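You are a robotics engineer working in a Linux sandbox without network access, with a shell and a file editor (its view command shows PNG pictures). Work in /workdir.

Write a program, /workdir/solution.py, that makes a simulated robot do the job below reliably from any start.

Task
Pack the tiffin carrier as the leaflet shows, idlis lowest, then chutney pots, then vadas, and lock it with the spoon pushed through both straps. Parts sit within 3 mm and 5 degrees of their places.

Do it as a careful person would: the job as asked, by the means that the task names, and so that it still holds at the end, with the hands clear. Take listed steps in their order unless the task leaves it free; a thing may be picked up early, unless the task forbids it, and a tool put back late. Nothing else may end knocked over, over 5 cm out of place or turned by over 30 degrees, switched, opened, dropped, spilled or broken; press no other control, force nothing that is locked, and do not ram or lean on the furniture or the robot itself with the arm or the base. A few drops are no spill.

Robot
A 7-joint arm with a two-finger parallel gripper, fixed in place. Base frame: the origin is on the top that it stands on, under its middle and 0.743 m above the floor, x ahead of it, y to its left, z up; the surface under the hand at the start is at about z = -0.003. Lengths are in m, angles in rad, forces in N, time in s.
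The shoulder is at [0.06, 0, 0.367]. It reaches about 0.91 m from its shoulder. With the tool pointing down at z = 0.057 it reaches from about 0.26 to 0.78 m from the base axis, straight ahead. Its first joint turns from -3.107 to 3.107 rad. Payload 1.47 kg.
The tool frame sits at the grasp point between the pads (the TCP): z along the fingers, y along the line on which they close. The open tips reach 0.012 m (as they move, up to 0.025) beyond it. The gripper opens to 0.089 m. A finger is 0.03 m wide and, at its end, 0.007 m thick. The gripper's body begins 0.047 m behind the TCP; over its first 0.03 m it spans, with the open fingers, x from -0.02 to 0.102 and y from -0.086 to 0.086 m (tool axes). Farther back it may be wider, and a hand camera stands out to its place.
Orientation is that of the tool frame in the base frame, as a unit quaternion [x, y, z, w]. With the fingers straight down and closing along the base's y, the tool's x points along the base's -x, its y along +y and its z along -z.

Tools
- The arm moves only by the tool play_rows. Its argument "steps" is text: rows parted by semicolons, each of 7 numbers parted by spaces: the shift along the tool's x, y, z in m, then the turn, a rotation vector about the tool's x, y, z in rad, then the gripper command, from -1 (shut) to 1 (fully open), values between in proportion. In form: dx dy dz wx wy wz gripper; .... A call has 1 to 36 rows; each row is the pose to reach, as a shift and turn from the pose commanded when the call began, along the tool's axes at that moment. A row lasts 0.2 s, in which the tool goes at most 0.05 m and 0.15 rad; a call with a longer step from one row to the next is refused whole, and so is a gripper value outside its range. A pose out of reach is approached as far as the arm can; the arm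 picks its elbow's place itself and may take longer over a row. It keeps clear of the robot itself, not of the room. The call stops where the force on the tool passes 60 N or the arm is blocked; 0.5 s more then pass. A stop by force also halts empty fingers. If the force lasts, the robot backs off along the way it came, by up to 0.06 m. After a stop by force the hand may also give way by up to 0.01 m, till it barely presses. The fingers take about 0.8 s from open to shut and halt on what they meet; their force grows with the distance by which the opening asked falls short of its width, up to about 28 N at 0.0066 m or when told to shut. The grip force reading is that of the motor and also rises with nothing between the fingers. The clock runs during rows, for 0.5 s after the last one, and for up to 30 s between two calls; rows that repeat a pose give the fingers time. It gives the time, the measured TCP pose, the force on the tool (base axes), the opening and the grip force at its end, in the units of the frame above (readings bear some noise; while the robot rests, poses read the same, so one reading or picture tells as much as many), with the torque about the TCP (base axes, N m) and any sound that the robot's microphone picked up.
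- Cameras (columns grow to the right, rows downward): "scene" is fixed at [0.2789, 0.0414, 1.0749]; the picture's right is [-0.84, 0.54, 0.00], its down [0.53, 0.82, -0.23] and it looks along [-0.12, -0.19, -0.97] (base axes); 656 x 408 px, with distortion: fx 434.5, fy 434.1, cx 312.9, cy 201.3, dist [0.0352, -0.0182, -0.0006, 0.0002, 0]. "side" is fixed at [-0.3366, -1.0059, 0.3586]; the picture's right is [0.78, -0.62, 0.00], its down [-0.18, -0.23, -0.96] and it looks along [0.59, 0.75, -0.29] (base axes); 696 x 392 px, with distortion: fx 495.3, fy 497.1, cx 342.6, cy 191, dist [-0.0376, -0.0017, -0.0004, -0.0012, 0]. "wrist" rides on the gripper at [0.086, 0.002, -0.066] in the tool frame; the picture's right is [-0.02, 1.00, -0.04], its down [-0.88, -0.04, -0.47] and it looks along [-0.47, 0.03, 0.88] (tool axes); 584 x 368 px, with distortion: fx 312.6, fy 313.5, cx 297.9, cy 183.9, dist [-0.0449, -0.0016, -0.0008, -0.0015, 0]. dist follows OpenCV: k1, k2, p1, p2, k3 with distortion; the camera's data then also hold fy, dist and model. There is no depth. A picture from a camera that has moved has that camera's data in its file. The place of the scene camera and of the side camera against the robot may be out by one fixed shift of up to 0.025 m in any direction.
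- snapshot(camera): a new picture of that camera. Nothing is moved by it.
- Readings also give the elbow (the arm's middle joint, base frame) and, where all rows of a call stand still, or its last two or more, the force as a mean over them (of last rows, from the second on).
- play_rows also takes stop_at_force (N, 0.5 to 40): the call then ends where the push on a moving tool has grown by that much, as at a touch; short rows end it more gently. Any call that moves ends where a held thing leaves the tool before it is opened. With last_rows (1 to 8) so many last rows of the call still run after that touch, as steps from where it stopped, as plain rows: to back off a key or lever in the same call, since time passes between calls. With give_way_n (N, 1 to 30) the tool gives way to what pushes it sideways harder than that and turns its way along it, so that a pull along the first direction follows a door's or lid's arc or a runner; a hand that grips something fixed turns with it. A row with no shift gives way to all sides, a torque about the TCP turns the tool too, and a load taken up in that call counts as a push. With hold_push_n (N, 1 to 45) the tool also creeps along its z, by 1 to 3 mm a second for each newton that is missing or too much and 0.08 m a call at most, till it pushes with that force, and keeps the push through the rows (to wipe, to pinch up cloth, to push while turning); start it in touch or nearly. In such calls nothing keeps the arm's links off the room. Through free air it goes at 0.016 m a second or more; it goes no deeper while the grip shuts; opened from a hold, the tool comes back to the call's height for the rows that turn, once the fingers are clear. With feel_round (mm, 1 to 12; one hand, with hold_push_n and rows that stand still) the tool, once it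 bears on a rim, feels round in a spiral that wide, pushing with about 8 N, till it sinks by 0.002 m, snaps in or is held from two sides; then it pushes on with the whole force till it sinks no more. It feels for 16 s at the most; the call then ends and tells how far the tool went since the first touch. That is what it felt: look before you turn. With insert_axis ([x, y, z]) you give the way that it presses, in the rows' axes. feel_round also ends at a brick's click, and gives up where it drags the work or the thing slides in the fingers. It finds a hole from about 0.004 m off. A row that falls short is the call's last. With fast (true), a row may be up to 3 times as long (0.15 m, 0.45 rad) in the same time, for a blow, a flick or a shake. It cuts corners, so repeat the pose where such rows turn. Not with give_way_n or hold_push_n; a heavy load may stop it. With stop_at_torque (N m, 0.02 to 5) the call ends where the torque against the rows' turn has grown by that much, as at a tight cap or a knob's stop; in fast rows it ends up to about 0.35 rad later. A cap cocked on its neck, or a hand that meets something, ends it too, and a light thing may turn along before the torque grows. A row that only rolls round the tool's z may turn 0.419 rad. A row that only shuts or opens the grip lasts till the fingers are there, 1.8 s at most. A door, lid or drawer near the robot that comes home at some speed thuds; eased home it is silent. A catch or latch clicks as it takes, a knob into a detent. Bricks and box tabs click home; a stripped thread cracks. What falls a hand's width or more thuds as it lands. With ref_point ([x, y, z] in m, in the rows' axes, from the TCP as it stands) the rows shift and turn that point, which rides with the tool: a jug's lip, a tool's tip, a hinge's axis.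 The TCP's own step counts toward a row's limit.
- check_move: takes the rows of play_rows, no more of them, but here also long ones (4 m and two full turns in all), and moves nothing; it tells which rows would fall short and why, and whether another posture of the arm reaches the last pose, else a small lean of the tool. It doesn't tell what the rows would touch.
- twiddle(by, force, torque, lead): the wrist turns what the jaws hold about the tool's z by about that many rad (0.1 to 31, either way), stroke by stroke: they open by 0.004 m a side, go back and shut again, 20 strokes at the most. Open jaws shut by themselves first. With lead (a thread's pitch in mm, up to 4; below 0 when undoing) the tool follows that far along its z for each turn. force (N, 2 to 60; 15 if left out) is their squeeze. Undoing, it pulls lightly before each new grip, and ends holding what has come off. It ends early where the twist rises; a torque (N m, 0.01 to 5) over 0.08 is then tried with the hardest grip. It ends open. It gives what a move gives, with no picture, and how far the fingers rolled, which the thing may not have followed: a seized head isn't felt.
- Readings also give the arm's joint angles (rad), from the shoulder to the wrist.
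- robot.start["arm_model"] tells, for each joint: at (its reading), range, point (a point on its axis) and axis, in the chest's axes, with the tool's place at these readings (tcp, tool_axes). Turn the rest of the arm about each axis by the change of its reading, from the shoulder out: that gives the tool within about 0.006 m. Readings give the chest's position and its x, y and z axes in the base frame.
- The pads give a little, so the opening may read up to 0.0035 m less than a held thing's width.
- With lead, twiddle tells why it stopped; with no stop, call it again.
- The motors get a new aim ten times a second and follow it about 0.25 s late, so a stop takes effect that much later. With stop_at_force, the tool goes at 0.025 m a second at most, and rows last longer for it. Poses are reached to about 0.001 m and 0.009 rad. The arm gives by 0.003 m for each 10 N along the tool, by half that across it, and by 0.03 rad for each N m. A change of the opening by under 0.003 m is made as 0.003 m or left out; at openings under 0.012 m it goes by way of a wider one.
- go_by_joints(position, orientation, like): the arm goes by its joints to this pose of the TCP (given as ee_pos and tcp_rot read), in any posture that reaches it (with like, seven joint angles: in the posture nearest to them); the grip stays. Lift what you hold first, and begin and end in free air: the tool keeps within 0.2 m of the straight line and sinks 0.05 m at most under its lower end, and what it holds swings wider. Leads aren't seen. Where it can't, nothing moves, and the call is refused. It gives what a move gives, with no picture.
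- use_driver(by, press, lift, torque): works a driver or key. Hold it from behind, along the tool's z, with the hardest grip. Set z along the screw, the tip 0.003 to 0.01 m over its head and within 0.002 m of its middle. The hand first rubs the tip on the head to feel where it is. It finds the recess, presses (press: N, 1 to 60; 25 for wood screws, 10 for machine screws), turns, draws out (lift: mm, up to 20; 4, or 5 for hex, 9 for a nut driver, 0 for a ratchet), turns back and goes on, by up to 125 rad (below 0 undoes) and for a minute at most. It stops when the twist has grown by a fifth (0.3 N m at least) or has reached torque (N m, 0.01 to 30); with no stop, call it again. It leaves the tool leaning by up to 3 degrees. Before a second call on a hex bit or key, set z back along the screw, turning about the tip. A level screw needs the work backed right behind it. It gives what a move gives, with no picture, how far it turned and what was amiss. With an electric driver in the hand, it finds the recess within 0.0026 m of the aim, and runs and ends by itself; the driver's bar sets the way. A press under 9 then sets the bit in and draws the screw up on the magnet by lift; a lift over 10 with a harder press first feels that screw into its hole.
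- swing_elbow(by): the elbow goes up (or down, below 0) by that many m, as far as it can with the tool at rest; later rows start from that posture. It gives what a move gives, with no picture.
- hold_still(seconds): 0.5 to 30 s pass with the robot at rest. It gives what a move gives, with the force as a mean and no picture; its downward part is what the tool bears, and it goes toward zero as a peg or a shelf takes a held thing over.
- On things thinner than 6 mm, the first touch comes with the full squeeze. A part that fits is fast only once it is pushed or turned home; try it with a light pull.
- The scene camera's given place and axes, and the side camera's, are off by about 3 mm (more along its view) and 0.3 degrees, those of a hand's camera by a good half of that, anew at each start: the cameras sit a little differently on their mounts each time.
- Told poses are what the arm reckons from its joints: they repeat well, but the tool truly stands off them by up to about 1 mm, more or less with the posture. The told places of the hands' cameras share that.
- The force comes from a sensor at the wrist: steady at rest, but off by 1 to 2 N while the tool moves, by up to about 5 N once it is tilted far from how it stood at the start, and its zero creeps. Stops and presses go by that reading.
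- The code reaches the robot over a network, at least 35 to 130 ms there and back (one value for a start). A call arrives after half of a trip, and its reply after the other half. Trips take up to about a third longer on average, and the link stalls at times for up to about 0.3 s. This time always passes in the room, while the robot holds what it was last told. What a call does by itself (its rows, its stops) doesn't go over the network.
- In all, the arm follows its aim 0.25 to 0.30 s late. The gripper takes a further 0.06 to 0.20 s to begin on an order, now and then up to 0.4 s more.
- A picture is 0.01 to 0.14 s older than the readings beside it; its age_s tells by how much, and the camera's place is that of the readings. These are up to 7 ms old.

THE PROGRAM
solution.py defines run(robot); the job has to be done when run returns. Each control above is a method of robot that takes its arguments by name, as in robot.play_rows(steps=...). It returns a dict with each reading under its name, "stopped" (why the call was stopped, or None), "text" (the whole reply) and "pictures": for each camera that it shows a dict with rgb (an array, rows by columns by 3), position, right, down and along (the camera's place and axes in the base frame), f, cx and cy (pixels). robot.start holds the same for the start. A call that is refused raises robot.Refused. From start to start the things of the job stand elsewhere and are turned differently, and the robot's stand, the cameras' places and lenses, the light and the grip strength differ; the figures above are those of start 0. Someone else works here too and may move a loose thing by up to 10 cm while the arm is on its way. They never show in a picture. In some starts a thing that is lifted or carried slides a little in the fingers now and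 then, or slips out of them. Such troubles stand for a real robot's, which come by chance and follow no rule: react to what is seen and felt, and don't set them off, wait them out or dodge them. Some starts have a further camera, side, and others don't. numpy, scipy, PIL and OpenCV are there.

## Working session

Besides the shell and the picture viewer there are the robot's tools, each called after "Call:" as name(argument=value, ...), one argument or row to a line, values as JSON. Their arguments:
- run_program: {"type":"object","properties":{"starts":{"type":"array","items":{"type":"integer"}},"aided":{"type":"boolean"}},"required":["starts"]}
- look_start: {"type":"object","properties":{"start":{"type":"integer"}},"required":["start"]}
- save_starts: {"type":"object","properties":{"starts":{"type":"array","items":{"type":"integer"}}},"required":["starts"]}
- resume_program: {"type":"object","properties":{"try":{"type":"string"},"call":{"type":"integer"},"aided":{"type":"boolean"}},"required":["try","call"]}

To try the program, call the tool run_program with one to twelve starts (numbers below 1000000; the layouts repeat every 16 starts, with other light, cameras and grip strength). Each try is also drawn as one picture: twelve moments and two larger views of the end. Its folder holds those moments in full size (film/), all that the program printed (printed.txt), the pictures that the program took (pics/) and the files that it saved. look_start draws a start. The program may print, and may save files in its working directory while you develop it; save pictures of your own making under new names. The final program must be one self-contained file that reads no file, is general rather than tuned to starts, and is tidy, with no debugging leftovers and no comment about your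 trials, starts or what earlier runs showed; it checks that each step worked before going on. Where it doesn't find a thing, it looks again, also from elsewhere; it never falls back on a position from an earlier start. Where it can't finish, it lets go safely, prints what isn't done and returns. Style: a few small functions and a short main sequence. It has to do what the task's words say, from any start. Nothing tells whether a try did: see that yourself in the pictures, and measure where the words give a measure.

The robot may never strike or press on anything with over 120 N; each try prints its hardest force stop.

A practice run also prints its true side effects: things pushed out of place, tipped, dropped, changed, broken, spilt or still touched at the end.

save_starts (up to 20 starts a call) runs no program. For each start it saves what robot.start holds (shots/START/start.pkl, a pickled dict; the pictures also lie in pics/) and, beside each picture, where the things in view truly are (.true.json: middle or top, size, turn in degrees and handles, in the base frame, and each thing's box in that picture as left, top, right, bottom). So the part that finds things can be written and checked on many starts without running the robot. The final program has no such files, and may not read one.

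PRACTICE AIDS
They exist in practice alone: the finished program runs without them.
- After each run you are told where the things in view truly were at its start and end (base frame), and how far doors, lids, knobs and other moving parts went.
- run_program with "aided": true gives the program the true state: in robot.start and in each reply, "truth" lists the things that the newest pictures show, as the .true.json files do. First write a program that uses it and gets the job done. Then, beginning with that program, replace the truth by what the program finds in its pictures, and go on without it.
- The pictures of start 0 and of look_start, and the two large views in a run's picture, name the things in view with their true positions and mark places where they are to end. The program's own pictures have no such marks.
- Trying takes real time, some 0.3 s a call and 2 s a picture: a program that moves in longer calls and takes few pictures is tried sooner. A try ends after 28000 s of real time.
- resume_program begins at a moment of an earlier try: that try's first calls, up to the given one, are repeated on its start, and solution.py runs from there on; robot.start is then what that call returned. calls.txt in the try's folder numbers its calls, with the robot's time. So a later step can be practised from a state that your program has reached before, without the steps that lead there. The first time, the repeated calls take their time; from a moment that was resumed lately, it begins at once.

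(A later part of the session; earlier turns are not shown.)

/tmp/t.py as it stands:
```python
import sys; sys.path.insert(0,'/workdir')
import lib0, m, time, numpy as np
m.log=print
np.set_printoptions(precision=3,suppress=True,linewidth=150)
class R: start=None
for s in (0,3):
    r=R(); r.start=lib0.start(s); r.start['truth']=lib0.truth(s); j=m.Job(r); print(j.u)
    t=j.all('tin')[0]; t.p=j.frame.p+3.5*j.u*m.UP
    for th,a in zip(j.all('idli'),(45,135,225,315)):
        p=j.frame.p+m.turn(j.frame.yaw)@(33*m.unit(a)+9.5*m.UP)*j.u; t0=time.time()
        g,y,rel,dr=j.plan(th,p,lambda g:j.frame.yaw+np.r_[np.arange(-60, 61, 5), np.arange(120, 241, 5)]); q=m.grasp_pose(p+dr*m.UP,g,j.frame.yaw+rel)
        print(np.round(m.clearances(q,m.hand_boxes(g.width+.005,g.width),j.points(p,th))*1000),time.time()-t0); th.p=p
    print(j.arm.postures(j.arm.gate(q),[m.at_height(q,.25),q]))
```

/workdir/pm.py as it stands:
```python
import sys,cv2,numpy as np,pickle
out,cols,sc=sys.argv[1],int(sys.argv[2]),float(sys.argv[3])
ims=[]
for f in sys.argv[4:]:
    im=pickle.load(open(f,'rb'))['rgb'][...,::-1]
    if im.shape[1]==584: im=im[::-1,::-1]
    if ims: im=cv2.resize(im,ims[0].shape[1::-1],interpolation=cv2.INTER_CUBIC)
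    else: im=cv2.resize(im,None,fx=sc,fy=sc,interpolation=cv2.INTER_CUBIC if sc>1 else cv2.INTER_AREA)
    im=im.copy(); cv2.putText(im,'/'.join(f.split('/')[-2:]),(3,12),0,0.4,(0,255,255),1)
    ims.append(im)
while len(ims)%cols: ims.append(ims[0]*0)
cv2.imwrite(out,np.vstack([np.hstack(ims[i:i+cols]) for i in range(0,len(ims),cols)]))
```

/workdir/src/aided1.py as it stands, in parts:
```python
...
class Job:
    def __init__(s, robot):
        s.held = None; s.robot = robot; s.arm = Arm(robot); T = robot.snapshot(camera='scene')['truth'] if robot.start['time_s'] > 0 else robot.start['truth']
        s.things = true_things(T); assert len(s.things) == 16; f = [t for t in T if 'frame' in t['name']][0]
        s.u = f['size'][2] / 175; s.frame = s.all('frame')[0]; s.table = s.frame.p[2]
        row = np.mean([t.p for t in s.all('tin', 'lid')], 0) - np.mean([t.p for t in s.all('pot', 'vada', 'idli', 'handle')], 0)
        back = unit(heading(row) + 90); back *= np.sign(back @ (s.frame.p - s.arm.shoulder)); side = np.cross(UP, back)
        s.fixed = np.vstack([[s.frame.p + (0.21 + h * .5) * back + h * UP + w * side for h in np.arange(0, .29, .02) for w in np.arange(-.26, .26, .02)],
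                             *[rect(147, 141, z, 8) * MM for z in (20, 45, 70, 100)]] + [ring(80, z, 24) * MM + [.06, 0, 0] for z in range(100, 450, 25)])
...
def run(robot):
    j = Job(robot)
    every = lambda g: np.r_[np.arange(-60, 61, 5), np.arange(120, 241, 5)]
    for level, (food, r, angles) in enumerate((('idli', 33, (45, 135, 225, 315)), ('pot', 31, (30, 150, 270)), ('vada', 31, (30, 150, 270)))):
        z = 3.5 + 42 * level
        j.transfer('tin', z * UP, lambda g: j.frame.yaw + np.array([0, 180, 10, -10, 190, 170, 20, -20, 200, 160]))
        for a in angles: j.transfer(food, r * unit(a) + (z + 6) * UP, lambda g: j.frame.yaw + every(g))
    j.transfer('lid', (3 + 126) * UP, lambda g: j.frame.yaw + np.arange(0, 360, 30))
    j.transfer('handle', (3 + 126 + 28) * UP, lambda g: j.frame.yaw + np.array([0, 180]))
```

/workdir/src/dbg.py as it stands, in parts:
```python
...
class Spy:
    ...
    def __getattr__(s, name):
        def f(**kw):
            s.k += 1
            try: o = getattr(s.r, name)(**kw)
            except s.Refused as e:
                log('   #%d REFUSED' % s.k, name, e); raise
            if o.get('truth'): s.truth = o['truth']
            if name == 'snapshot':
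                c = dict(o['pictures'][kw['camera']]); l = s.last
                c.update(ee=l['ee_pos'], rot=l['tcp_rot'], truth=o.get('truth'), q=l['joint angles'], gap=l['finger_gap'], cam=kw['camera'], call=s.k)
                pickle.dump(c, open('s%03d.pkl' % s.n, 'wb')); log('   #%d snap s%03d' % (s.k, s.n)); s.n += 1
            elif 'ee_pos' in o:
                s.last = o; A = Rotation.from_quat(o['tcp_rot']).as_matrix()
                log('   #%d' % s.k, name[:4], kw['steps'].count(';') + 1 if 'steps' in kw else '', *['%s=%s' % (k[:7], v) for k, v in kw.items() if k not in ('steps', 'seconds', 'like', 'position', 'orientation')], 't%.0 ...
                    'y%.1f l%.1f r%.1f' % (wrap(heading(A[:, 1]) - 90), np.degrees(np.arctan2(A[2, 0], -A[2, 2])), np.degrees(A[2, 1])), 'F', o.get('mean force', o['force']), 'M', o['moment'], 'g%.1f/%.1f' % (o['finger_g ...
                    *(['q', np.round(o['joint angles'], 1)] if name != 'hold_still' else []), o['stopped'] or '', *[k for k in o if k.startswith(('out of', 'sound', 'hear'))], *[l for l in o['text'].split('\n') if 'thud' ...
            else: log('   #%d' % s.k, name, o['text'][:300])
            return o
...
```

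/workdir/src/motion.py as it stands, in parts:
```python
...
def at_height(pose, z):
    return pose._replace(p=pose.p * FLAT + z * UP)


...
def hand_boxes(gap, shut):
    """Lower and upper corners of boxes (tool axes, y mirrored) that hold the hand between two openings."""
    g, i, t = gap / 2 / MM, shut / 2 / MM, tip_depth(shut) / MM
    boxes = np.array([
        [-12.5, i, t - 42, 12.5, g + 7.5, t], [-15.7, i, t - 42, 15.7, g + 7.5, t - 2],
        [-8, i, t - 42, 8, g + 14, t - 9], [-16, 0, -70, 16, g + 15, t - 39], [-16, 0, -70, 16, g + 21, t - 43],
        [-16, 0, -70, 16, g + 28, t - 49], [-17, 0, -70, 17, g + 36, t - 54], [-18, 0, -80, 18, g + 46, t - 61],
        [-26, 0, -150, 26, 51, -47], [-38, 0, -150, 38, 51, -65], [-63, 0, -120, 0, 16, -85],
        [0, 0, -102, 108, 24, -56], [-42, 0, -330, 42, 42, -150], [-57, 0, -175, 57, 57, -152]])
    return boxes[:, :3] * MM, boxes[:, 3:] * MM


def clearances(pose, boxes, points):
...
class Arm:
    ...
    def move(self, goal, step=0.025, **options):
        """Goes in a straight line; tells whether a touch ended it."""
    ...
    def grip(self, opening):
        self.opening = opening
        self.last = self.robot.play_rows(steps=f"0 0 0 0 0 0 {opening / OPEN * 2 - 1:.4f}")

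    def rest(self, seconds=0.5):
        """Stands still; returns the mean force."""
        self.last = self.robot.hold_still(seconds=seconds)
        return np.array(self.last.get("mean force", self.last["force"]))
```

View /workdir/v/a.png

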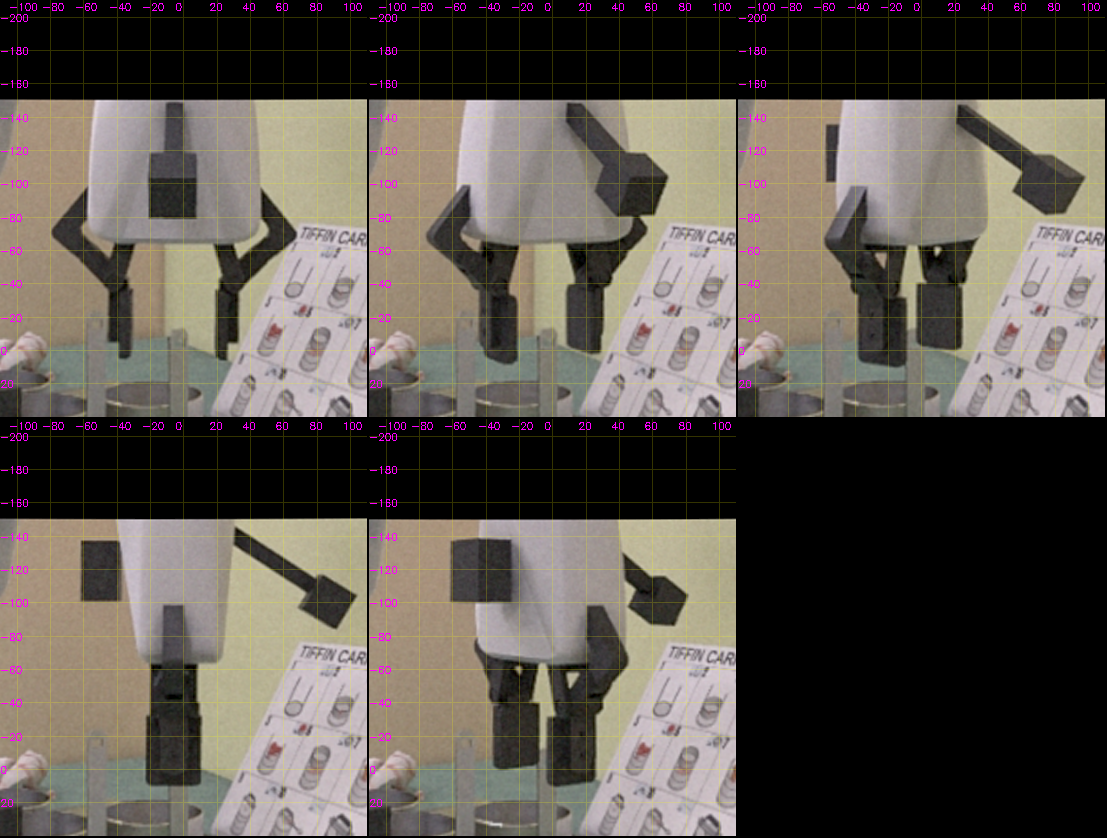

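```bash
cd /workdir && python - <<'E'
s=open('src/motion.py').read()
a=s.index('    boxes = np.array(['); b=s.index('    return boxes[:, :3]')
s=s[:a]+'''    boxes = np.array([
        [-12.5, i, t - 42, 12.5, g + 7.5, t], [-15.7, i, t - 42, 15.7, g + 7.5, t - 2],  # fingers
        [-8, i, t - 42, 8, g + 14, t - 9], [-15, 0, -70, 15, g + 14, t - 39],
        [-8, 0, -70, 8, g + 20, t - 42], [-8, 0, -70, 8, g + 28, t - 49],  # links
        [-8, 0, -85, 8, g + 36, t - 56], [-8, 0, -70, 8, g + 47, t - 63],
        [-23, 0, -150, 23, 51, -47], [-29, 0, -150, 29, 38, -55], [-38, 0, -150, 38, 20, -90],  # body
        [-61, 0, -120, 0, 16, -83], [0, 0, -128, 85, 9, -85], [70, 0, -106, 115, 20, -58],  # box, stalk, camera
        [-42, 0, -330, 42, 28, -150], [-28, 0, -330, 28, 57, -152]])  # wrist
'''+s[b:]
open('src/motion.py','w').write(s)
E
cat src/motion.py src/aided1.py src/dbg.py > solution.py; cat src/motion.py src/aided1.py > /tmp/m.py; cd /tmp; python t.py | grep -v array
```

```text
0.0010685714285714285
plan idli[ 349. -362.   -3.] y166.0 [-0.007  0.     0.007 -6.     0.045] pick c0.3 8.2mm y466 put c0.4 4.6mm rel40 drop 0.000
[ 7.  6.  5.  5.  6. 11. 14. 14.  5.  9. 18. 20. 20. 12. 10.  8.] 0.2778439521789551
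plan idli[ 176. -411.    1.] y-160.0 [0.007 0.    0.007 6.    0.045] pick c0.3 10.5mm y110 put c5.7 0.8mm rel-20 drop 0.000
[ 2.  1.  1.  3.  4. 11. 17. 20. 19. 14. 17. 10. 18.  9. 15. 20.] 0.4661216735839844
plan idli[ 126. -527.    1.] y-76.0 [ 0.     0.     0.007 12.     0.045] pick c0.6 3.5mm y134 put c8.4 2.2mm rel45 drop 0.014
[ 2.  2.  5. 10. 12.  7.  9. 10.  6.  9. 20. 20. 20. 20. 16. 14.] 0.5122461318969727
plan idli[ 274. -607.    1.] y-150.0 [ 0.     0.     0.007 12.     0.045] pick c0.6 14.9mm y110 put c8.1 2.3mm rel135 drop 0.014
[ 2.  2.  5. 10. 12.  7.  9. 10.  6.  9. 20. 20. 20. 20. 16. 14.] 0.5475034713745117
0.00108
plan idli[413.  -8.  -5.] y9.0 [-0.007  0.     0.007 -6.     0.045] pick c0.3 8.7mm y119 put c0.3 4.1mm rel40 drop 0.000
[ 7.  5.  6.  4.  6. 10. 14. 15.  6. 10. 19. 20. 20. 13. 11.  7.] 0.3165585994720459
plan idli[ 234. -149.   -1.] y138.0 [0.007 0.    0.007 6.    0.045] pick c0.3 13.0mm y138 put c2.4 1.6mm rel-20 drop 0.000
[ 2.  2.  2.  3.  4. 10. 17. 20. 19. 14. 17. 11. 19.  9. 15. 20.] 0.42014431953430176
plan idli[ 363. -292.   -1.] y51.0 [ 0.     0.     0.007 12.     0.045] pick c0.6 7.7mm y131 put c8.0 2.4mm rel45 drop 0.014
[ 3.  2.  4. 10. 12.  7.  8.  9.  6.  9. 20. 20. 20. 20. 17. 14.] 0.5153734683990479
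plan idli[ 215. -262.   -1.] y-126.0 [ 0.     0.     0.007 12.     0.045] pick c0.6 4.7mm y124 put c10.1 2.3mm rel135 drop 0.014
[ 2.  2.  4. 10. 12.  7.  8.  9.  6.  9. 20. 20. 20. 20. 17. 14.] 0.569159984588623
```

Call:
run_program(
  starts=[0,3],
  aided=true,
)

```text
start 0: the program ran to its end; ended at 248 s after 205 calls; force stops 0; side effects: none; picture: runs/011_start0/film.png
truly, at the start (base frame, m): tiffin frame middle [0.207, -0.243, 0.09], turned 92.0 degrees; tiffin tin middle [0.211, -0.036, 0.025], turned 81.0 degrees; tiffin tin middle [0.359, -0.068, 0.025], turned 123.0 degrees; tiffin tin middle [0.236, 0.112, 0.025], turned 77.0 degrees; tiffin lid middle [0.391, 0.086, 0.016], turned -177.0 degrees; idli middle [0.349, -0.362, 0.007], turned 166.0 degrees; idli middle [0.176, -0.411, 0.012], turned -160.0 degrees; idli middle [0.126, -0.527, 0.012], turned -76.0 degrees; idli middle [0.274, -0.607, 0.012], turned -150.0 degrees; chutney pot middle [0.299, -0.531, 0.017], turned -64.0 degrees; chutney pot middle [0.236, -0.675, 0.017], turned -174.0 degrees; chutney pot middle [0.17, -0.63, 0.017], turned -138.0 degrees; vada middle [0.242, -0.453, 0.012], turned 174.0 degrees; vada middle [0.215, -0.548, 0.012], turned 16.0 degrees; vada middle [0.104, -0.608, 0.012], turned 32.0 degrees; tiffin handle middle [0.084, -0.494, 0.027], turned 67.0 degrees
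truly, at the end (base frame, m): tiffin frame middle [0.207, -0.243, 0.09], turned 92.0 degrees; tiffin tin middle [0.211, -0.036, 0.025], turned 81.0 degrees; tiffin tin middle [0.208, -0.244, 0.026], turned 83.0 degrees; tiffin tin middle [0.236, 0.112, 0.025], turned 77.0 degrees; tiffin lid middle [0.391, 0.086, 0.016], turned -177.0 degrees; idli middle [0.18, -0.268, 0.018], turned 104.0 degrees; idli middle [0.182, -0.22, 0.018], turned -138.0 degrees; idli middle [0.233, -0.268, 0.018], turned -68.0 degrees; idli middle [0.27, -0.607, 0.012], turned -151.0 degrees; chutney pot middle [0.299, -0.531, 0.017], turned -64.0 degrees; chutney pot middle [0.236, -0.675, 0.017], turned -174.0 degrees; chutney pot middle [0.17, -0.63, 0.017], turned -138.0 degrees; vada middle [0.242, -0.453, 0.012], turned 174.0 degrees; vada middle [0.215, -0.548, 0.012], turned 16.0 degrees; vada middle [0.104, -0.608, 0.012], turned 32.0 degrees; tiffin handle middle [0.084, -0.494, 0.027], turned 67.0 degrees
tin [1. 0. 0.]; idli [ 1. -0. -0.]; idli [-3.  2. -0.]; idli [ 0. -1. -0.];  angles: j.transfer(food, r * unit(a) + (z + 6) * UP, lambda g: j.frame.yaw + every(g))
                     ~~~~~~~~~~^^^^^^^^^^^^^^^^^^^^^^^^^^^^^^^^^^^^^^^^^^^^^^^^^^^^^^^^^^^^^^^^^^^^
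  File "solution.py", line 360, in transfer
    arm.move(shifted(pose, .05 * UP), .01); s.locate(thing)
    ~~~~~~~~^^^^^^^^^^^^^^^^^^^^^^^^^^^^^^
  File "solution.py", line 199, in move
    ended = self.note(self.robot.play_rows(steps=self.rows(poses[:36]), **options))
  File "solution.py", line 188, in note
    raise Trouble("it slipped out of the fingers")
<run_path>.Trouble: it slipped out of the fingers

start 3: the program ran to its end; ended at 100 s after 75 calls; force stops 0; side effects: tiffin idli2 is still touched; picture: runs/011_start3/film.png
truly, at the start (base frame, m): tiffin frame middle [0.252, 0.01, 0.089], turned -177.0 degrees; tiffin tin middle [0.202, 0.277, 0.023], turned -176.0 degrees; tiffin tin middle [0.343, 0.218, 0.023], turned -96.0 degrees; tiffin tin middle [0.399, 0.353, 0.023], turned 114.0 degrees; tiffin lid middle [0.259, 0.411, 0.014], turned 38.0 degrees; idli middle [0.413, -0.008, 0.005], turned 9.0 degrees; idli middle [0.234, -0.149, 0.01], turned 138.0 degrees; idli middle [0.363, -0.292, 0.01], turned 51.0 degrees; idli middle [0.215, -0.262, 0.01], turned -126.0 degrees; chutney pot middle [0.313, -0.175, 0.015], turned 50.0 degrees; chutney pot middle [0.359, -0.356, 0.015], turned 65.0 degrees; chutney pot middle [0.208, -0.326, 0.015], turned 43.0 degrees; vada middle [0.373, -0.197, 0.01], turned 177.0 degrees; vada middle [0.284, -0.266, 0.01], turned 169.0 degrees; vada middle [0.275, -0.329, 0.01], turned 3.0 degrees; tiffin handle middle [0.0, -0.292, 0.021], turned -104.0 degrees
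truly, at the end (base frame, m): tiffin frame middle [0.252, 0.011, 0.089], turned -177.0 degrees; tiffin tin middle [0.202, 0.277, 0.023], turned -176.0 degrees; tiffin tin middle [0.252, 0.009, 0.024], turned -137.0 degrees; tiffin tin middle [0.399, 0.353, 0.023], turned 114.0 degrees; tiffin lid middle [0.259, 0.411, 0.014], turned 38.0 degrees; idli middle [0.413, -0.008, 0.005], turned 9.0 degrees; idli middle [0.234, -0.149, 0.01], turned 138.0 degrees; idli middle [0.222, -0.009, 0.017], turned 165.0 degrees; idli middle [0.215, -0.262, 0.01], turned -126.0 degrees; chutney pot middle [0.313, -0.175, 0.015], turned 50.0 degrees; chutney pot middle [0.359, -0.356, 0.015], turned 65.0 degrees; chutney pot middle [0.208, -0.326, 0.015], turned 43.0 degrees; vada middle [0.373, -0.197, 0.01], turned 177.0 degrees; vada middle [0.284, -0.266, 0.01], turned 169.0 degrees; vada middle [0.275, -0.329, 0.01], turned 3.0 degrees; tiffin handle middle [0.0, -0.292, 0.021], turned -104.0 degrees
tin [ 0. -2.  0.];              ~~~~~~~~~~^^^^^^^^^^^^^^^^^^^^^^^^^^^^^^^^^^^^^^^^^^^^^^^^^^^^^^^^^^^^^^^^^^^^
  File "solution.py", line 367, in transfer
    arm.move(shifted(goal, .012 * UP), .002 if kind == 'handle' else .01, stop_at_force=6); s.locate(thing)
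    ~~~~~~~~^^^^^^^^^^^^^^^^^^^^^^^^^^^^^^^^^^^^^^^^^^^^^^^^^^^^^^^^^^^^^^^^^^^^^^^^^^^^^^
  File "solution.py", line 199, in move
    ended = self.note(self.robot.play_rows(steps=self.rows(poses[:36]), **options))
  File "solution.py", line 188, in note
    raise Trouble("it slipped out of the fingers")
<run_path>.Trouble: it slipped out of the fingers
```

```bash
cd /workdir && ./lg 011_start0 194 205 | grep -v -E "snap|^ File|^ [~^a-z]"; ./lg 011_start3 54 75| grep -v -E "snap|^ File|^ [~^a-z]"
```

```text
locate idli[ 274. -607. 1.] y-150.0 [0. 0. 0.] [0]
 #195 play 10 stop_at=6 t236 [ 272.8 -602.9 31.2] y109.9 l11.8 r0.4 F [0.1, 0.0, 0.5] M [0.03, 0.02, -0.02] g60.9/0.2 q [-1.2 0.9 -0. 1.7 0. 0.4 -0. ] 
 #196 hold t238 [ 272.7 -602.8 31.3] y109.9 l11.8 r0.4 F [0.17, -0.01, 0.33] M [0.01, 0.05, -0.02] g60.9/0.0 
 #197 play 1 t239 [ 272.8 -602.9 31.4] y109.9 l11.8 r0.4 F [0.25, -0.02, 0.41] M [-0.01, 0.03, -0.02] g44.4/1.5 q [-1.2 0.9 -0. 1.7 0. 0.4 -0. ] 
 #198 hold t240 [ 272.8 -602.9 31.4] y109.9 l11.8 r0.4 F [0.32, -0.06, 0.54] M [0.04, 0.03, -0.01] g44.4/1.5 
 #199 play 1 t241 [ 272.7 -602.8 31.3] y109.9 l11.8 r0.4 F [0.23, -0.05, 0.41] M [0.03, 0.02, -0.01] g47.3/0.1 q [-1.2 0.9 -0. 1.7 0. 0.4 -0. ] 
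 #200 play 1 t243 [ 272.8 -602.7 31.5] y109.9 l11.8 r0.4 F [0.15, 0.1, 0.41] M [0.0, 0.05, -0.02] g42.9/23.2 q [-1.2 0.9 -0. 1.7 0. 0.4 -0. ] 
 #201 hold t244 [ 272.9 -602.6 31.4] y109.9 l11.8 r0.4 F [0.18, 0.06, 0.21] M [0.02, 0.01, -0.01] g43.5/6.6 
 #202 hold t245 [ 272.9 -602.6 31.4] y109.9 l11.8 r0.4 F [0.17, 0.05, 0.35] M [0.01, 0.04, -0.02] g44.1/4.0 
locate idli[ 274. -607. 1.] y-150.0 [ 0. 0. -0.] [0]
 #204 play 5 t246 [ 271.7 -602.5 68.6] y110.3 l12.1 r0.3 F [-0.1, -0.2, -0.1] M [0.03, -0.01, -0.01] g42.9/0.0 q [-1.2 0.8 -0. 1.7 0. 0.4 -0. ] stopped in row 4: the held thing left the tool
 #205 hold t248 [ 271.7 -602.5 68.6] y110.3 l12.1 r0.3 F [-0.08, -0.2, 0.03] M [0.02, -0.01, -0.01] g42.9/0.1 
Traceback (most recent call last):
<run_path>.Trouble: it slipped out of the fingers

cpu 2.591411907
 #54 play 10 stop_at=6 t70 [ 366.1 -300.5 28.9] y111.2 l-5.9 r-0.0 F [-0.1, -0.3, 0.4] M [0.05, -0.02, -0.01] g61.2/0.1 q [-0.8 0.6 -0. 2.3 0.1 0.4 0.3] 
 #55 hold t71 [ 365.9 -300.5 29.1] y111.2 l-5.9 r-0.0 F [-0.2, -0.31, 0.3] M [0.07, -0.03, -0.01] g61.2/0.0 
 #56 play 1 t72 [ 365.9 -300.5 29.1] y110.7 l-5.8 r-0.1 F [-0.03, -0.3, 0.28] M [0.05, 0.0, 0.0] g44.8/0.7 q [-0.8 0.6 -0. 2.3 0.1 0.4 0.3] 
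 #57 hold t73 [ 365.9 -300.5 29.1] y110.7 l-5.8 r-0.1 F [-0.06, -0.3, 0.28] M [0.05, 0.0, 0.0] g44.8/0.7 
 #58 play 1 t75 [ 365.9 -300.5 29. ] y110.7 l-5.8 r-0.1 F [-0.06, -0.23, 0.12] M [0.06, 0.02, 0.0] g47.6/0.0 q [-0.8 0.6 -0. 2.3 0.1 0.4 0.3] 
 #59 play 1 t76 [ 365.9 -300.5 28.9] y110.7 l-5.8 r-0.1 F [-0.04, -0.19, 0.16] M [0.01, 0.0, 0.0] g44.4/3.8 q [-0.8 0.6 -0. 2.3 0.1 0.4 0.3] 
 #60 hold t77 [ 365.9 -300.5 28.9] y110.7 l-5.8 r-0.1 F [-0.06, -0.17, 0.2] M [0.03, 0.0, -0.01] g44.4/4.3 
 #61 hold t78 [ 365.9 -300.5 28.9] y110.7 l-5.8 r-0.1 F [-0.06, -0.17, 0.07] M [0.04, -0.02, -0.01] g44.1/3.7 
locate idli[ 362. -292. -1.] y50.0 [-1. 0. -0.] [0]
 #63 play 5 t80 [ 367. -300.7 78.7] y111.2 l-6.2 r0.2 F [-0.2, 0.2, -0.2] M [-0.02, -0.04, -0.01] g44.1/3.7 q [-0.8 0.4 -0. 2.3 0.1 0.5 0.3] 
 #64 hold t81 [ 367.4 -300.8 78.7] y111.2 l-6.2 r0.2 F [-0.18, 0.02, -0.16] M [-0.01, 0.01, 0.0] g44.1/3.9 
locate idli[ 364. -292. 48.] y51.0 [ 1.2 0.1 -0.9] [0]
 #66 play 11 t84 [ 366.4 -301.5 329.9] y111.2 l-6.3 r-0.3 F [-0.2, 0.1, -0.1] M [-0.01, -0.03, -0.01] g44.1/3.5 q [-0.7 -0.1 -0.1 2.1 0. 1.2 0.4] 
 #67 go_b t86 [339.6 -14.1 330.2] y-137.3 l-6.0 r-0.0 F [-0.2, -0.4, -0.5] M [0.07, -0.03, -0.01] g44.1/3.1 q [ 0.8 -0.8 -0.6 2.5 -0.5 1.4 -0.3] 
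 #68 check_move every row is in reach
 #69 play 6 t88 [235.2 -9.2 249.8] y-136.7 l-5.9 r0.1 F [0.1, -0.4, -0.2] M [0.08, 0.0, -0.01] g44.1/3.2 q [ 0.6 -1.2 -0.5 3. -0.5 1.4 -0.2] 
 #70 play 1 t89 [234.5 -10. 228.7] y-137.3 l-6.2 r-0.2 F [-0.3, -0.2, 0.0] M [0.05, -0.06, 0.0] g44.1/4.0 q [ 0.6 -1.2 -0.6 3. -0.6 1.4 -0.2] 
 #71 hold t90 [234.5 -9.8 229.1] y-136.9 l-6.1 r-0.1 F [-0.29, -0.19, 0.02] M [0.03, -0.06, 0.0] g44.1/3.4 
locate idli[227. -16. 199.] y163.0 [-0.4 0.2 1. ] [0]
 #73 play 1 t91 [236.3 -9.7 228.9] y-136.9 l-6.1 r-0.1 F [-0.4, -0.2, -0.2] M [0.04, -0.07, -0.01] g44.1/3.6 q [ 0.6 -1.2 -0.6 3. -0.6 1.4 -0.2] 
 #74 play 19 stop_at=6 t99 [235.1 -7.6 48.3] y-137.0 l-6.1 r0.1 F [-0.6, -0.1, 1.7] M [0.06, -0.05, -0.01] g42.7/0.1 q [ 0.6 0.2 -0.7 3.1 -0.5 -0.1 -0.3] stopped in row 19: the held thing left the tool
 #75 hold t100 [235.1 -7.7 48.4] y-137.0 l-6.1 r0.1 F [-0.39, -0.14, 1.53] M [0.06, -0.03, -0.01] g42.7/0.2 
Traceback (most recent call last):
<run_path>.Trouble: it slipped out of the fingers

cpu 0.606321168
```

```bash
cd /workdir && python pm.py v/a.png 3 0.85 runs/011_start3/s00{1,3,4,5}.pkl $(ls runs/011_start3/s0*.pkl | tail -4) $(ls runs/011_start0/s0*.pkl | tail -1)
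```

```text
(no output)
```

View /workdir/v/a.png

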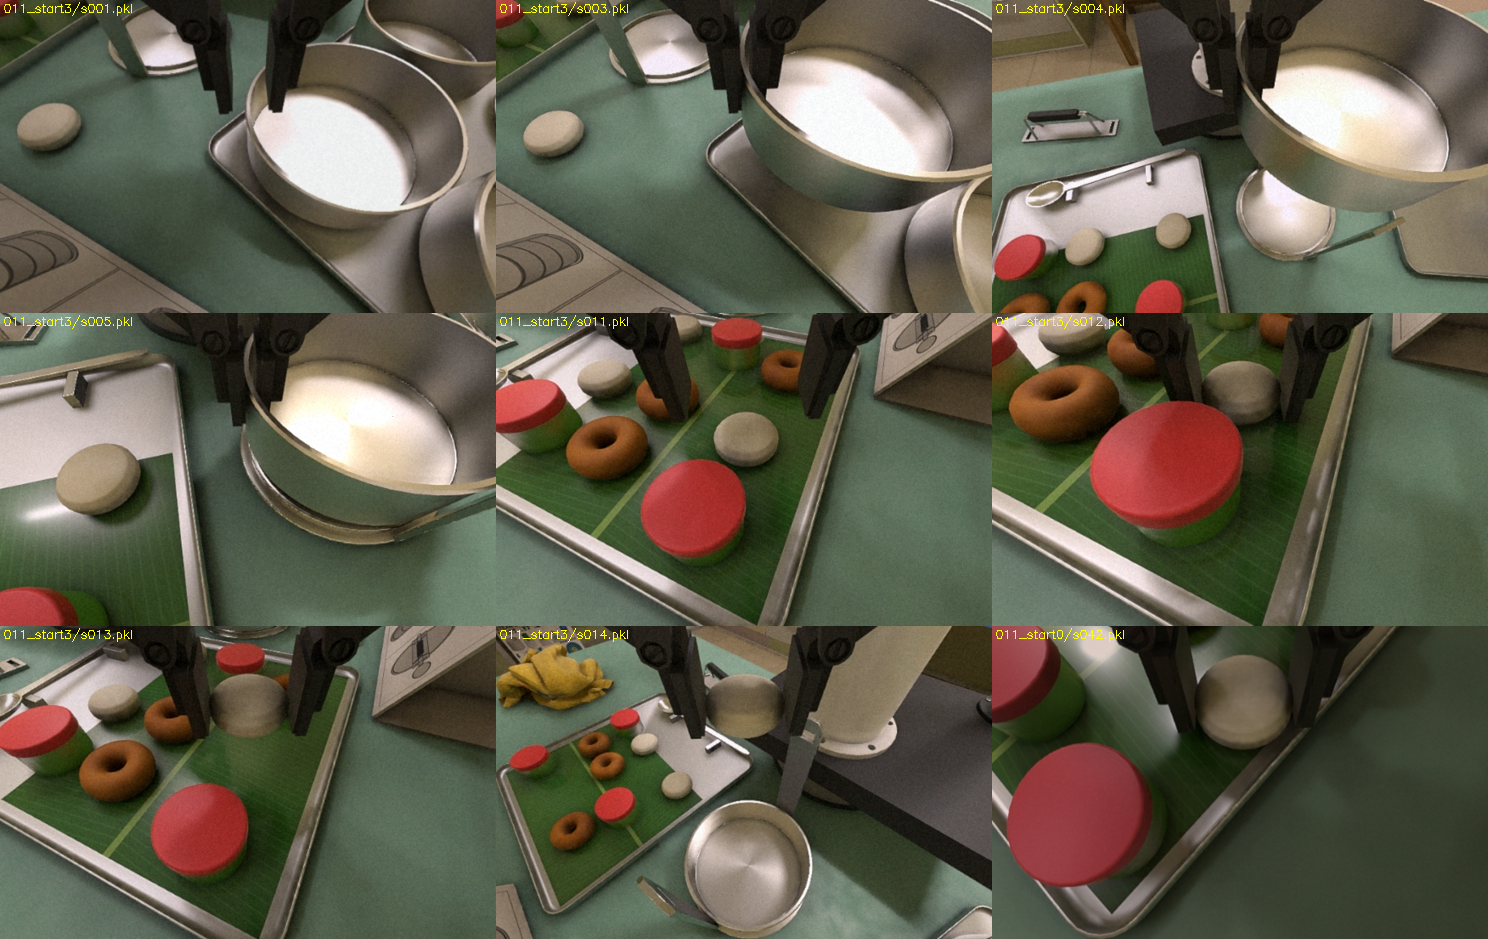

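```bash
cd /workdir && cat > src/exp.py <<'E'

def run(robot):
    a = Arm(robot); a.opening = (0.04536 - .0012 - .00111)
    goal = at_height(a.pose, .0485)
    def show():
        T = [t for t in robot.truth if t['name'] == 'idli']; t = min(T, key=lambda t: np.linalg.norm(t['centre'] - a.p))
        print(np.round(a.p * 1000, 1), np.round((t['centre'] - a.p) @ a.axes * 1000), t['tilt'], a.gap, a.last['finger_force'], a.last['force'])
    robot.snapshot(camera='wrist'); show()
    for z in np.r_[.18, .14, .11, np.arange(.09, .047, -.007)]:
        a.move(at_height(goal, z), .01, stop_at_force=6); show()
E
sed -i 's/{opening \/ OPEN \* 2 - 1:.4f}/{opening \/ OPEN * 2 - 1:.5f}/' src/motion.py
cat src/motion.py src/exp.py src/dbg.py > solution.py; ls runs/011_start3/film
```

```text
00_0s.png
01_6s.png
02_19s.png
03_25s.png
04_38s.png
05_50s.png
06_56s.png
07_70s.png
08_76s.png
09_84s.png
10_99s.png
11_100s.png
```

Call:
resume_program(
  try="011_start3",
  call=73,
  aided=true,
)

```text
start 3: the program ran to its end; ended at 114 s after 11 calls; force stops 0; side effects: tiffin idli2 is still touched; picture: runs/012_start3/film.png
truly, at the start (base frame, m): tiffin frame middle [0.252, 0.01, 0.089], turned -177.0 degrees; tiffin tin middle [0.202, 0.277, 0.023], turned -176.0 degrees; tiffin tin middle [0.343, 0.218, 0.023], turned -96.0 degrees; tiffin tin middle [0.399, 0.353, 0.023], turned 114.0 degrees; tiffin lid middle [0.259, 0.411, 0.014], turned 38.0 degrees; idli middle [0.413, -0.008, 0.005], turned 9.0 degrees; idli middle [0.234, -0.149, 0.01], turned 138.0 degrees; idli middle [0.363, -0.292, 0.01], turned 51.0 degrees; idli middle [0.215, -0.262, 0.01], turned -126.0 degrees; chutney pot middle [0.313, -0.175, 0.015], turned 50.0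 degrees; chutney pot middle [0.359, -0.356, 0.015], turned 65.0 degrees; chutney pot middle [0.208, -0.326, 0.015], turned 43.0 degrees; vada middle [0.373, -0.197, 0.01], turned 177.0 degrees; vada middle [0.284, -0.266, 0.01], turned 169.0 degrees; vada middle [0.275, -0.329, 0.01], turned 3.0 degrees; tiffin handle middle [0.0, -0.292, 0.021], turned -104.0 degrees
truly, at the end (base frame, m): tiffin frame middle [0.252, 0.01, 0.089], turned -177.0 degrees; tiffin tin middle [0.202, 0.277, 0.023], turned -176.0 degrees; tiffin tin middle [0.253, 0.009, 0.024], turned -137.0 degrees; tiffin tin middle [0.399, 0.353, 0.023], turned 114.0 degrees; tiffin lid middle [0.259, 0.411, 0.014], turned 38.0 degrees; idli middle [0.413, -0.008, 0.005], turned 9.0 degrees; idli middle [0.234, -0.149, 0.01], turned 138.0 degrees; idli middle [0.222, -0.008, 0.016], turned 156.0 degrees; idli middle [0.215, -0.262, 0.01], turned -126.0 degrees; chutney pot middle [0.313, -0.175, 0.015], turned 50.0 degrees; chutney pot middle [0.359, -0.356, 0.015], turned 65.0 degrees; chutney pot middle [0.208, -0.326, 0.015], turned 43.0 degrees; vada middle [0.373, -0.197, 0.01], turned 177.0 degrees; vada middle [0.284, -0.266, 0.01], turned 169.0 degrees; vada middle [0.275, -0.329, 0.01], turned 3.0 degrees; tiffin handle middle [0.0, -0.292, 0.021], turned -104.0 degrees
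[236.1  -8.8  50.5] [ -6. -10.  35.] 0 0.0427 0.1 [0.0, -0.2, 0.2]
[236.1  -8.6 180.5] [  7. -10. 165.] 0 0.0427 0.0 [-0.1, 0.3, -0.1]
[235.8  -8.9 139.7] [  4. -11. 124.] 0 0.0427 0.0 [0.1, -0.1, 0.0]
[236.5  -9.  109.7] [  1. -10.  94.] 0 0.0427 0.1 [0.0, -0.4, 0.1]
[236.6  -8.9  90.6] [ -2. -10.  75.] 0 0.0427 0.1 [-0.1, -0.3, 0.3]
[235.1  -9.1  82.6] [ -2. -10.  67.] 0 0.0427 0.1 [0.2, -0.3, 0.2]
[236.5  -8.1  75.8] [ -4. -10.  61.] 0 0.0427 0.1 [-0.3, -0.5, 0.2]
[236.1  -9.1  69.4] [ -4. -11.  54.] 0 0.0427 0.1 [0.3, 0.1, 0.2]
[236.2  -8.8  62.1] [ -5. -10.  47.] 0 0.0427 0.0 [0.3, -0.1, 0.3]
[236.2  -8.1  54.9] [ -6. -10.  40.] 0 0.0427 0.0 [0.0, -0.4, 0.4]
[236.   -9.3  49.7] [ -5. -11.  34.] 1 0.0427 0.0 [0.1, -0.2, 1.6]
```

```bash
cd /workdir && tail -5 runs/011_start3/calls.txt; grep -c check_move runs/011_start3/log.txt; sed -i "s/            s.k += 1/            s.k += name != 'check_move'/" src/dbg.py; cat src/motion.py src/exp.py src/dbg.py > solution.py
```

```text
70 89.8 s hold_still
71 89.9 s snapshot
72 90.7 s play_rows
73 98.9 s play_rows
74 100.0 s hold_still
4
```

Call:
resume_program(
  try="011_start3",
  call=69,
  aided=true,
)

```text
start 3: the program ran to its end; ended at 100 s after 9 calls; force stops 0; side effects: the hand isn't clear of tiffin tin1; picture: runs/013_start3/film.png
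truly, at the start (base frame, m): tiffin frame middle [0.252, 0.01, 0.089], turned -177.0 degrees; tiffin tin middle [0.202, 0.277, 0.023], turned -176.0 degrees; tiffin tin middle [0.343, 0.218, 0.023], turned -96.0 degrees; tiffin tin middle [0.399, 0.353, 0.023], turned 114.0 degrees; tiffin lid middle [0.259, 0.411, 0.014], turned 38.0 degrees; idli middle [0.413, -0.008, 0.005], turned 9.0 degrees; idli middle [0.234, -0.149, 0.01], turned 138.0 degrees; idli middle [0.363, -0.292, 0.01], turned 51.0 degrees; idli middle [0.215, -0.262, 0.01], turned -126.0 degrees; chutney pot middle [0.313, -0.175, 0.015], turned 50.0 degrees; chutney pot middle [0.359, -0.356, 0.015], turned 65.0 degrees; chutney pot middle [0.208, -0.326, 0.015], turned 43.0 degrees; vada middle [0.373, -0.197, 0.01], turned 177.0 degrees; vada middle [0.284, -0.266, 0.01], turned 169.0 degrees; vada middle [0.275, -0.329, 0.01], turned 3.0 degrees; tiffin handle middle [0.0, -0.292, 0.021], turned -104.0 degrees
truly, at the end (base frame, m): tiffin frame middle [0.252, 0.01, 0.089], turned -177.0 degrees; tiffin tin middle [0.202, 0.277, 0.023], turned -176.0 degrees; tiffin tin middle [0.252, 0.009, 0.024], turned -137.0 degrees; tiffin tin middle [0.399, 0.353, 0.023], turned 114.0 degrees; tiffin lid middle [0.259, 0.411, 0.014], turned 38.0 degrees; idli middle [0.413, -0.008, 0.005], turned 9.0 degrees; idli middle [0.234, -0.149, 0.01], turned 138.0 degrees; idli middle [0.216, -0.006, 0.016], turned 159.0 degrees; idli middle [0.215, -0.262, 0.01], turned -126.0 degrees; chutney pot middle [0.313, -0.175, 0.015], turned 50.0 degrees; chutney pot middle [0.359, -0.356, 0.015], turned 65.0 degrees; chutney pot middle [0.208, -0.326, 0.015], turned 43.0 degrees; vada middle [0.373,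 -0.197, 0.01], turned 177.0 degrees; vada middle [0.284, -0.266, 0.01], turned 169.0 degrees; vada middle [0.275, -0.329, 0.01], turned 3.0 degrees; tiffin handle middle [0.0, -0.292, 0.021], turned -104.0 degrees
[233.9  -9.5 228. ] [-8.  0. 19.] 0 0.0444 3.4 [0.0, -0.1, -0.5]
[235.2  -9.4 180.5] [-8. -0. 19.] 0 0.0444 3.8 [0.2, 0.0, -0.1]
[233.1  -9.3 140. ] [-8.  0. 20.] 0 0.0444 3.7 [-0.1, -0.1, -0.3]
[235.  -10.4 109.8] [-7. -1. 20.] 0 0.0444 4.3 [0.0, -0.3, 0.0]
[233.2  -9.1  90.1] [-7. -1. 19.] 1 0.0444 3.6 [0.0, 0.0, 0.2]
[234.1  -9.9  83.7] [-7. -0. 20.] 0 0.0444 4.2 [0.1, -0.2, 0.4]
[233.7  -9.   75.7] [-8.  0. 20.] 0 0.0444 3.5 [-0.3, -0.3, -0.1]
Traceback (most recent call last):
  File "solution.py", line 294, in run
    try: _run(SPY)
         ~~~~^^^^^
  File "solution.py", line 262, in run
    a.move(at_height(goal, z), .01, stop_at_force=6); show()
    ~~~~~~^^^^^^^^^^^^^^^^^^^^^^^^^^^^^^^^^^^^^^^^^^
  File "solution.py", line 199, in move
    ended = self.note(self.robot.play_rows(steps=self.rows(poses[:36]), **options))
  File "solution.py", line 188, in note
    raise Trouble("it slipped out of the fingers")
<run_path>.Trouble: it slipped out of the fingers
```

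```bash
cd /workdir && sed -i "s/            s.k += name != 'check_move'/            s.k += 1/" src/dbg.py; ./lg 013_start3 2 9 | grep "#"; cat runs/013_start3/calls.txt | tail -4;  sed -n 1,14p runs/011_start3/calls.txt | tr '\n' ';'; ./lg 011_start3 1 14 | grep "#" | cut -c1-20 | tr '\n' ';'; ls runs/013_start3/film
```

```text
 #2 play 5 stop_at=6 t90 [235.2 -9.4 180.5] y-136.7 l-6.0 r0.3 F [0.2, 0.0, -0.1] M [0.01, 0.03, 0.0] g44.4/3.8 q [ 0.5 -1. -0.7 3.1 -0.7 1.2 -0.2] 
 #3 play 5 stop_at=6 t92 [233.1 -9.3 140. ] y-137.3 l-6.1 r-0.2 F [-0.1, -0.1, -0.3] M [0.03, -0.02, -0.01] g44.4/3.7 q [ 0.5 -0.8 -0.8 3.2 -0.9 0.9 -0.2] 
 #4 play 4 stop_at=6 t94 [235. -10.4 109.8] y-136.7 l-6.0 r0.2 F [0.0, -0.3, 0.0] M [0.05, -0.01, -0.01] g44.4/4.3 q [ 0.8 -0.8 -1.2 3.1 -1.2 0.9 0. ] 
 #5 play 2 stop_at=6 t96 [233.2 -9.1 90.1] y-136.8 l-6.2 r-0.3 F [0.0, 0.0, 0.2] M [0.02, -0.02, 0.0] g44.4/3.6 q [ 0.9 -0.6 -1.4 3.1 -1.3 0.7 0.1] 
 #6 play 1 stop_at=6 t97 [234.1 -9.9 83.7] y-136.7 l-6.1 r0.2 F [0.1, -0.2, 0.4] M [0.05, -0.01, -0.01] g44.4/4.2 q [ 1. -0.6 -1.5 3.1 -1.4 0.7 0.1] 
 #7 play 1 stop_at=6 t98 [233.7 -9. 75.7] y-136.7 l-6.1 r0.2 F [-0.3, -0.3, -0.1] M [0.04, -0.06, -0.01] g44.4/3.5 q [ 1.1 -0.5 -1.6 3.1 -1.4 0.6 0.2] 
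 #8 play 1 stop_at=6 t99 [233.6 -9.6 68.7] y-136.7 l-6.1 r0.2 F [0.0, -0.1, 0.1] M [0.03, 0.0, 0.0] g42.7/0.1 q [ 1.2 -0.5 -1.7 3.1 -1.5 0.6 0.2] stopped in row 1: the held thing left the tool
 #9 hold t100 [233.6 -9.6 68.7] y-136.6 l-6.1 r0.1 F [-0.05, -0.03, 0.17] M [-0.02, -0.02, 0.0] g42.7/0.0 
75 96.8 s play_rows
76 97.7 s play_rows
77 98.8 s play_rows
78 99.8 s hold_still
1 3.7 s go_by_joints;2 3.7 s check_move;3 6.1 s play_rows;4 7.2 s hold_still;5 7.2 s snapshot;6 8.6 s play_rows;7 9.8 s play_rows;8 10.9 s hold_still;9 10.9 s snapshot;10 13.8 s play_rows;11 14.8 s hold_still;12 16.0 s play_rows;13 17.1 s hold_still;14 17.1 s snapshot; #1 go_b t4 [368.8 1; #2 check_move every; #3 play 8 t6 [369.2; #4 hold t7 [369.4 1; #5 snap s000; #6 play 1 t9 [369.3; #7 play 3 t10 [369.; #8 hold t11 [369.4 ; #9 snap s001; #10 play 11 stop_at; #11 hold t15 [369.4; #12 play 1 t16 [369; #13 hold t17 [369.4; #14 snap s002;00_0s.png
01_14s.png
02_19s.png
03_37s.png
04_42s.png
05_53s.png
06_59s.png
07_71s.png
08_77s.png
09_87s.png
10_94s.png
11_100s.png
```

```bash
cd /workdir && sed -i "s/                log('   #%d REFUSED' % s.k, name, e); raise/                s.k -= 1; log('   #%d REFUSED' % s.k, name, e); raise/" src/dbg.py; cat > src/exp.py <<'E'

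def run(robot):
    a = Arm(robot); a.opening = (0.04536 - .0012 - .00111)
    goal = at_height(a.pose, .0485)
    def show():
        T = [t for t in robot.truth if t['name'] == 'idli']; t = min(T, key=lambda t: np.linalg.norm(t['centre'] - a.p))
        print(np.round(a.p * 1000, 1), np.round((t['centre'] - a.p) @ a.axes * 1000), t['tilt'], a.gap, a.last['finger_force'], a.last['force'])
    robot.snapshot(camera='wrist'); show()
    for z in np.r_[.1, np.arange(.078, .06, -.002)]:
        a.move(at_height(goal, z), .01, stop_at_force=6); a.rest(); show(); robot.snapshot(camera='wrist')
E
cat src/motion.py src/exp.py src/dbg.py > solution.py; grep REFUSED runs/011*/log.txt
```

```text
runs/011_start3/log.txt:   #19 REFUSED go_by_joints it found no way there; nothing moved
```

Call:
resume_program(
  try="011_start3",
  call=69,
  aided=true,
)

```text
start 3: the program ran to its end; ended at 112 s after 31 calls; force stops 0; side effects: tiffin idli2 is still touched; picture: runs/014_start3/film.png
truly, at the start (base frame, m): tiffin frame middle [0.252, 0.01, 0.089], turned -177.0 degrees; tiffin tin middle [0.202, 0.277, 0.023], turned -176.0 degrees; tiffin tin middle [0.343, 0.218, 0.023], turned -96.0 degrees; tiffin tin middle [0.399, 0.353, 0.023], turned 114.0 degrees; tiffin lid middle [0.259, 0.411, 0.014], turned 38.0 degrees; idli middle [0.413, -0.008, 0.005], turned 9.0 degrees; idli middle [0.234, -0.149, 0.01], turned 138.0 degrees; idli middle [0.363, -0.292, 0.01], turned 51.0 degrees; idli middle [0.215, -0.262, 0.01], turned -126.0 degrees; chutney pot middle [0.313, -0.175, 0.015], turned 50.0 degrees; chutney pot middle [0.359, -0.356, 0.015], turned 65.0 degrees; chutney pot middle [0.208, -0.326, 0.015], turned 43.0 degrees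; vada middle [0.373, -0.197, 0.01], turned 177.0 degrees; vada middle [0.284, -0.266, 0.01], turned 169.0 degrees; vada middle [0.275, -0.329, 0.01], turned 3.0 degrees; tiffin handle middle [0.0, -0.292, 0.021], turned -104.0 degrees
truly, at the end (base frame, m): tiffin frame middle [0.252, 0.01, 0.089], turned -177.0 degrees; tiffin tin middle [0.202, 0.277, 0.023], turned -176.0 degrees; tiffin tin middle [0.252, 0.009, 0.024], turned -137.0 degrees; tiffin tin middle [0.399, 0.353, 0.023], turned 114.0 degrees; tiffin lid middle [0.259, 0.411, 0.014], turned 38.0 degrees; idli middle [0.413, -0.008, 0.005], turned 9.0 degrees; idli middle [0.234, -0.149, 0.01], turned 138.0 degrees; idli middle [0.228, -0.016, 0.043], turned 163.0 degrees; idli middle [0.215, -0.262, 0.01], turned -126.0 degrees; chutney pot middle [0.313, -0.175, 0.015], turned 50.0 degrees; chutney pot middle [0.359, -0.356, 0.015], turned 65.0 degrees; chutney pot middle [0.208, -0.326, 0.015], turned 43.0 degrees; vada middle [0.373, -0.197, 0.01], turned 177.0 degrees; vada middle [0.284, -0.266, 0.01], turned 169.0 degrees; vada middle [0.275, -0.329, 0.01], turned 3.0 degrees; tiffin handle middle [0.0, -0.292, 0.021], turned -104.0 degrees
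[233.9  -9.5 228. ] [-8.  0. 19.] 0 0.0444 3.4 [0.0, -0.1, -0.5]
[235.2  -9.9 100.5] [-7. -1. 19.] 0 0.0444 3.7 [0.1, -0.3, 0.3]
[233.7  -9.5  78. ] [-7.  0. 20.] 0 0.0444 3.8 [-0.1, -0.1, -0.1]
[233.9  -9.3  75.7] [-8.  0. 20.] 0 0.0444 4.0 [0.3, -0.2, 0.0]
[234.4 -10.   74.8] [-7. -1. 20.] 0 0.0444 3.5 [0.2, -0.3, 0.2]
[233.7  -9.4  71.5] [-7.  0. 19.] 0 0.0444 3.6 [0.1, -0.2, 0.1]
[233.7  -9.2  70.6] [-7.  0. 20.] 0 0.0444 3.9 [0.0, -0.2, -0.1]
[234.1  -9.3  67.4] [-8.  0. 19.] 0 0.0444 3.4 [0.1, -0.2, 0.0]
[233.1 -10.   66. ] [-8.  0. 20.] 0 0.0444 3.6 [-0.1, -0.1, -0.3]
[233.8  -9.4  63.9] [-7.  0. 20.] 0 0.0444 3.8 [-0.1, -0.2, 0.1]
[234.5  -9.9  62. ] [-7. -0. 20.] 0 0.0444 3.8 [-0.1, -0.3, 0.2]
```

```bash
cd /workdir && sed -e 's/        for a in angles: j.transfer/        for a in angles[:level>0]: j.transfer/' -e 's/assert len(s.things) == 16/print(len(s.things))/' src/aided1.py > /tmp/a.py; cat src/motion.py /tmp/a.py src/dbg.py > solution.py
```

```text
(no output)
```

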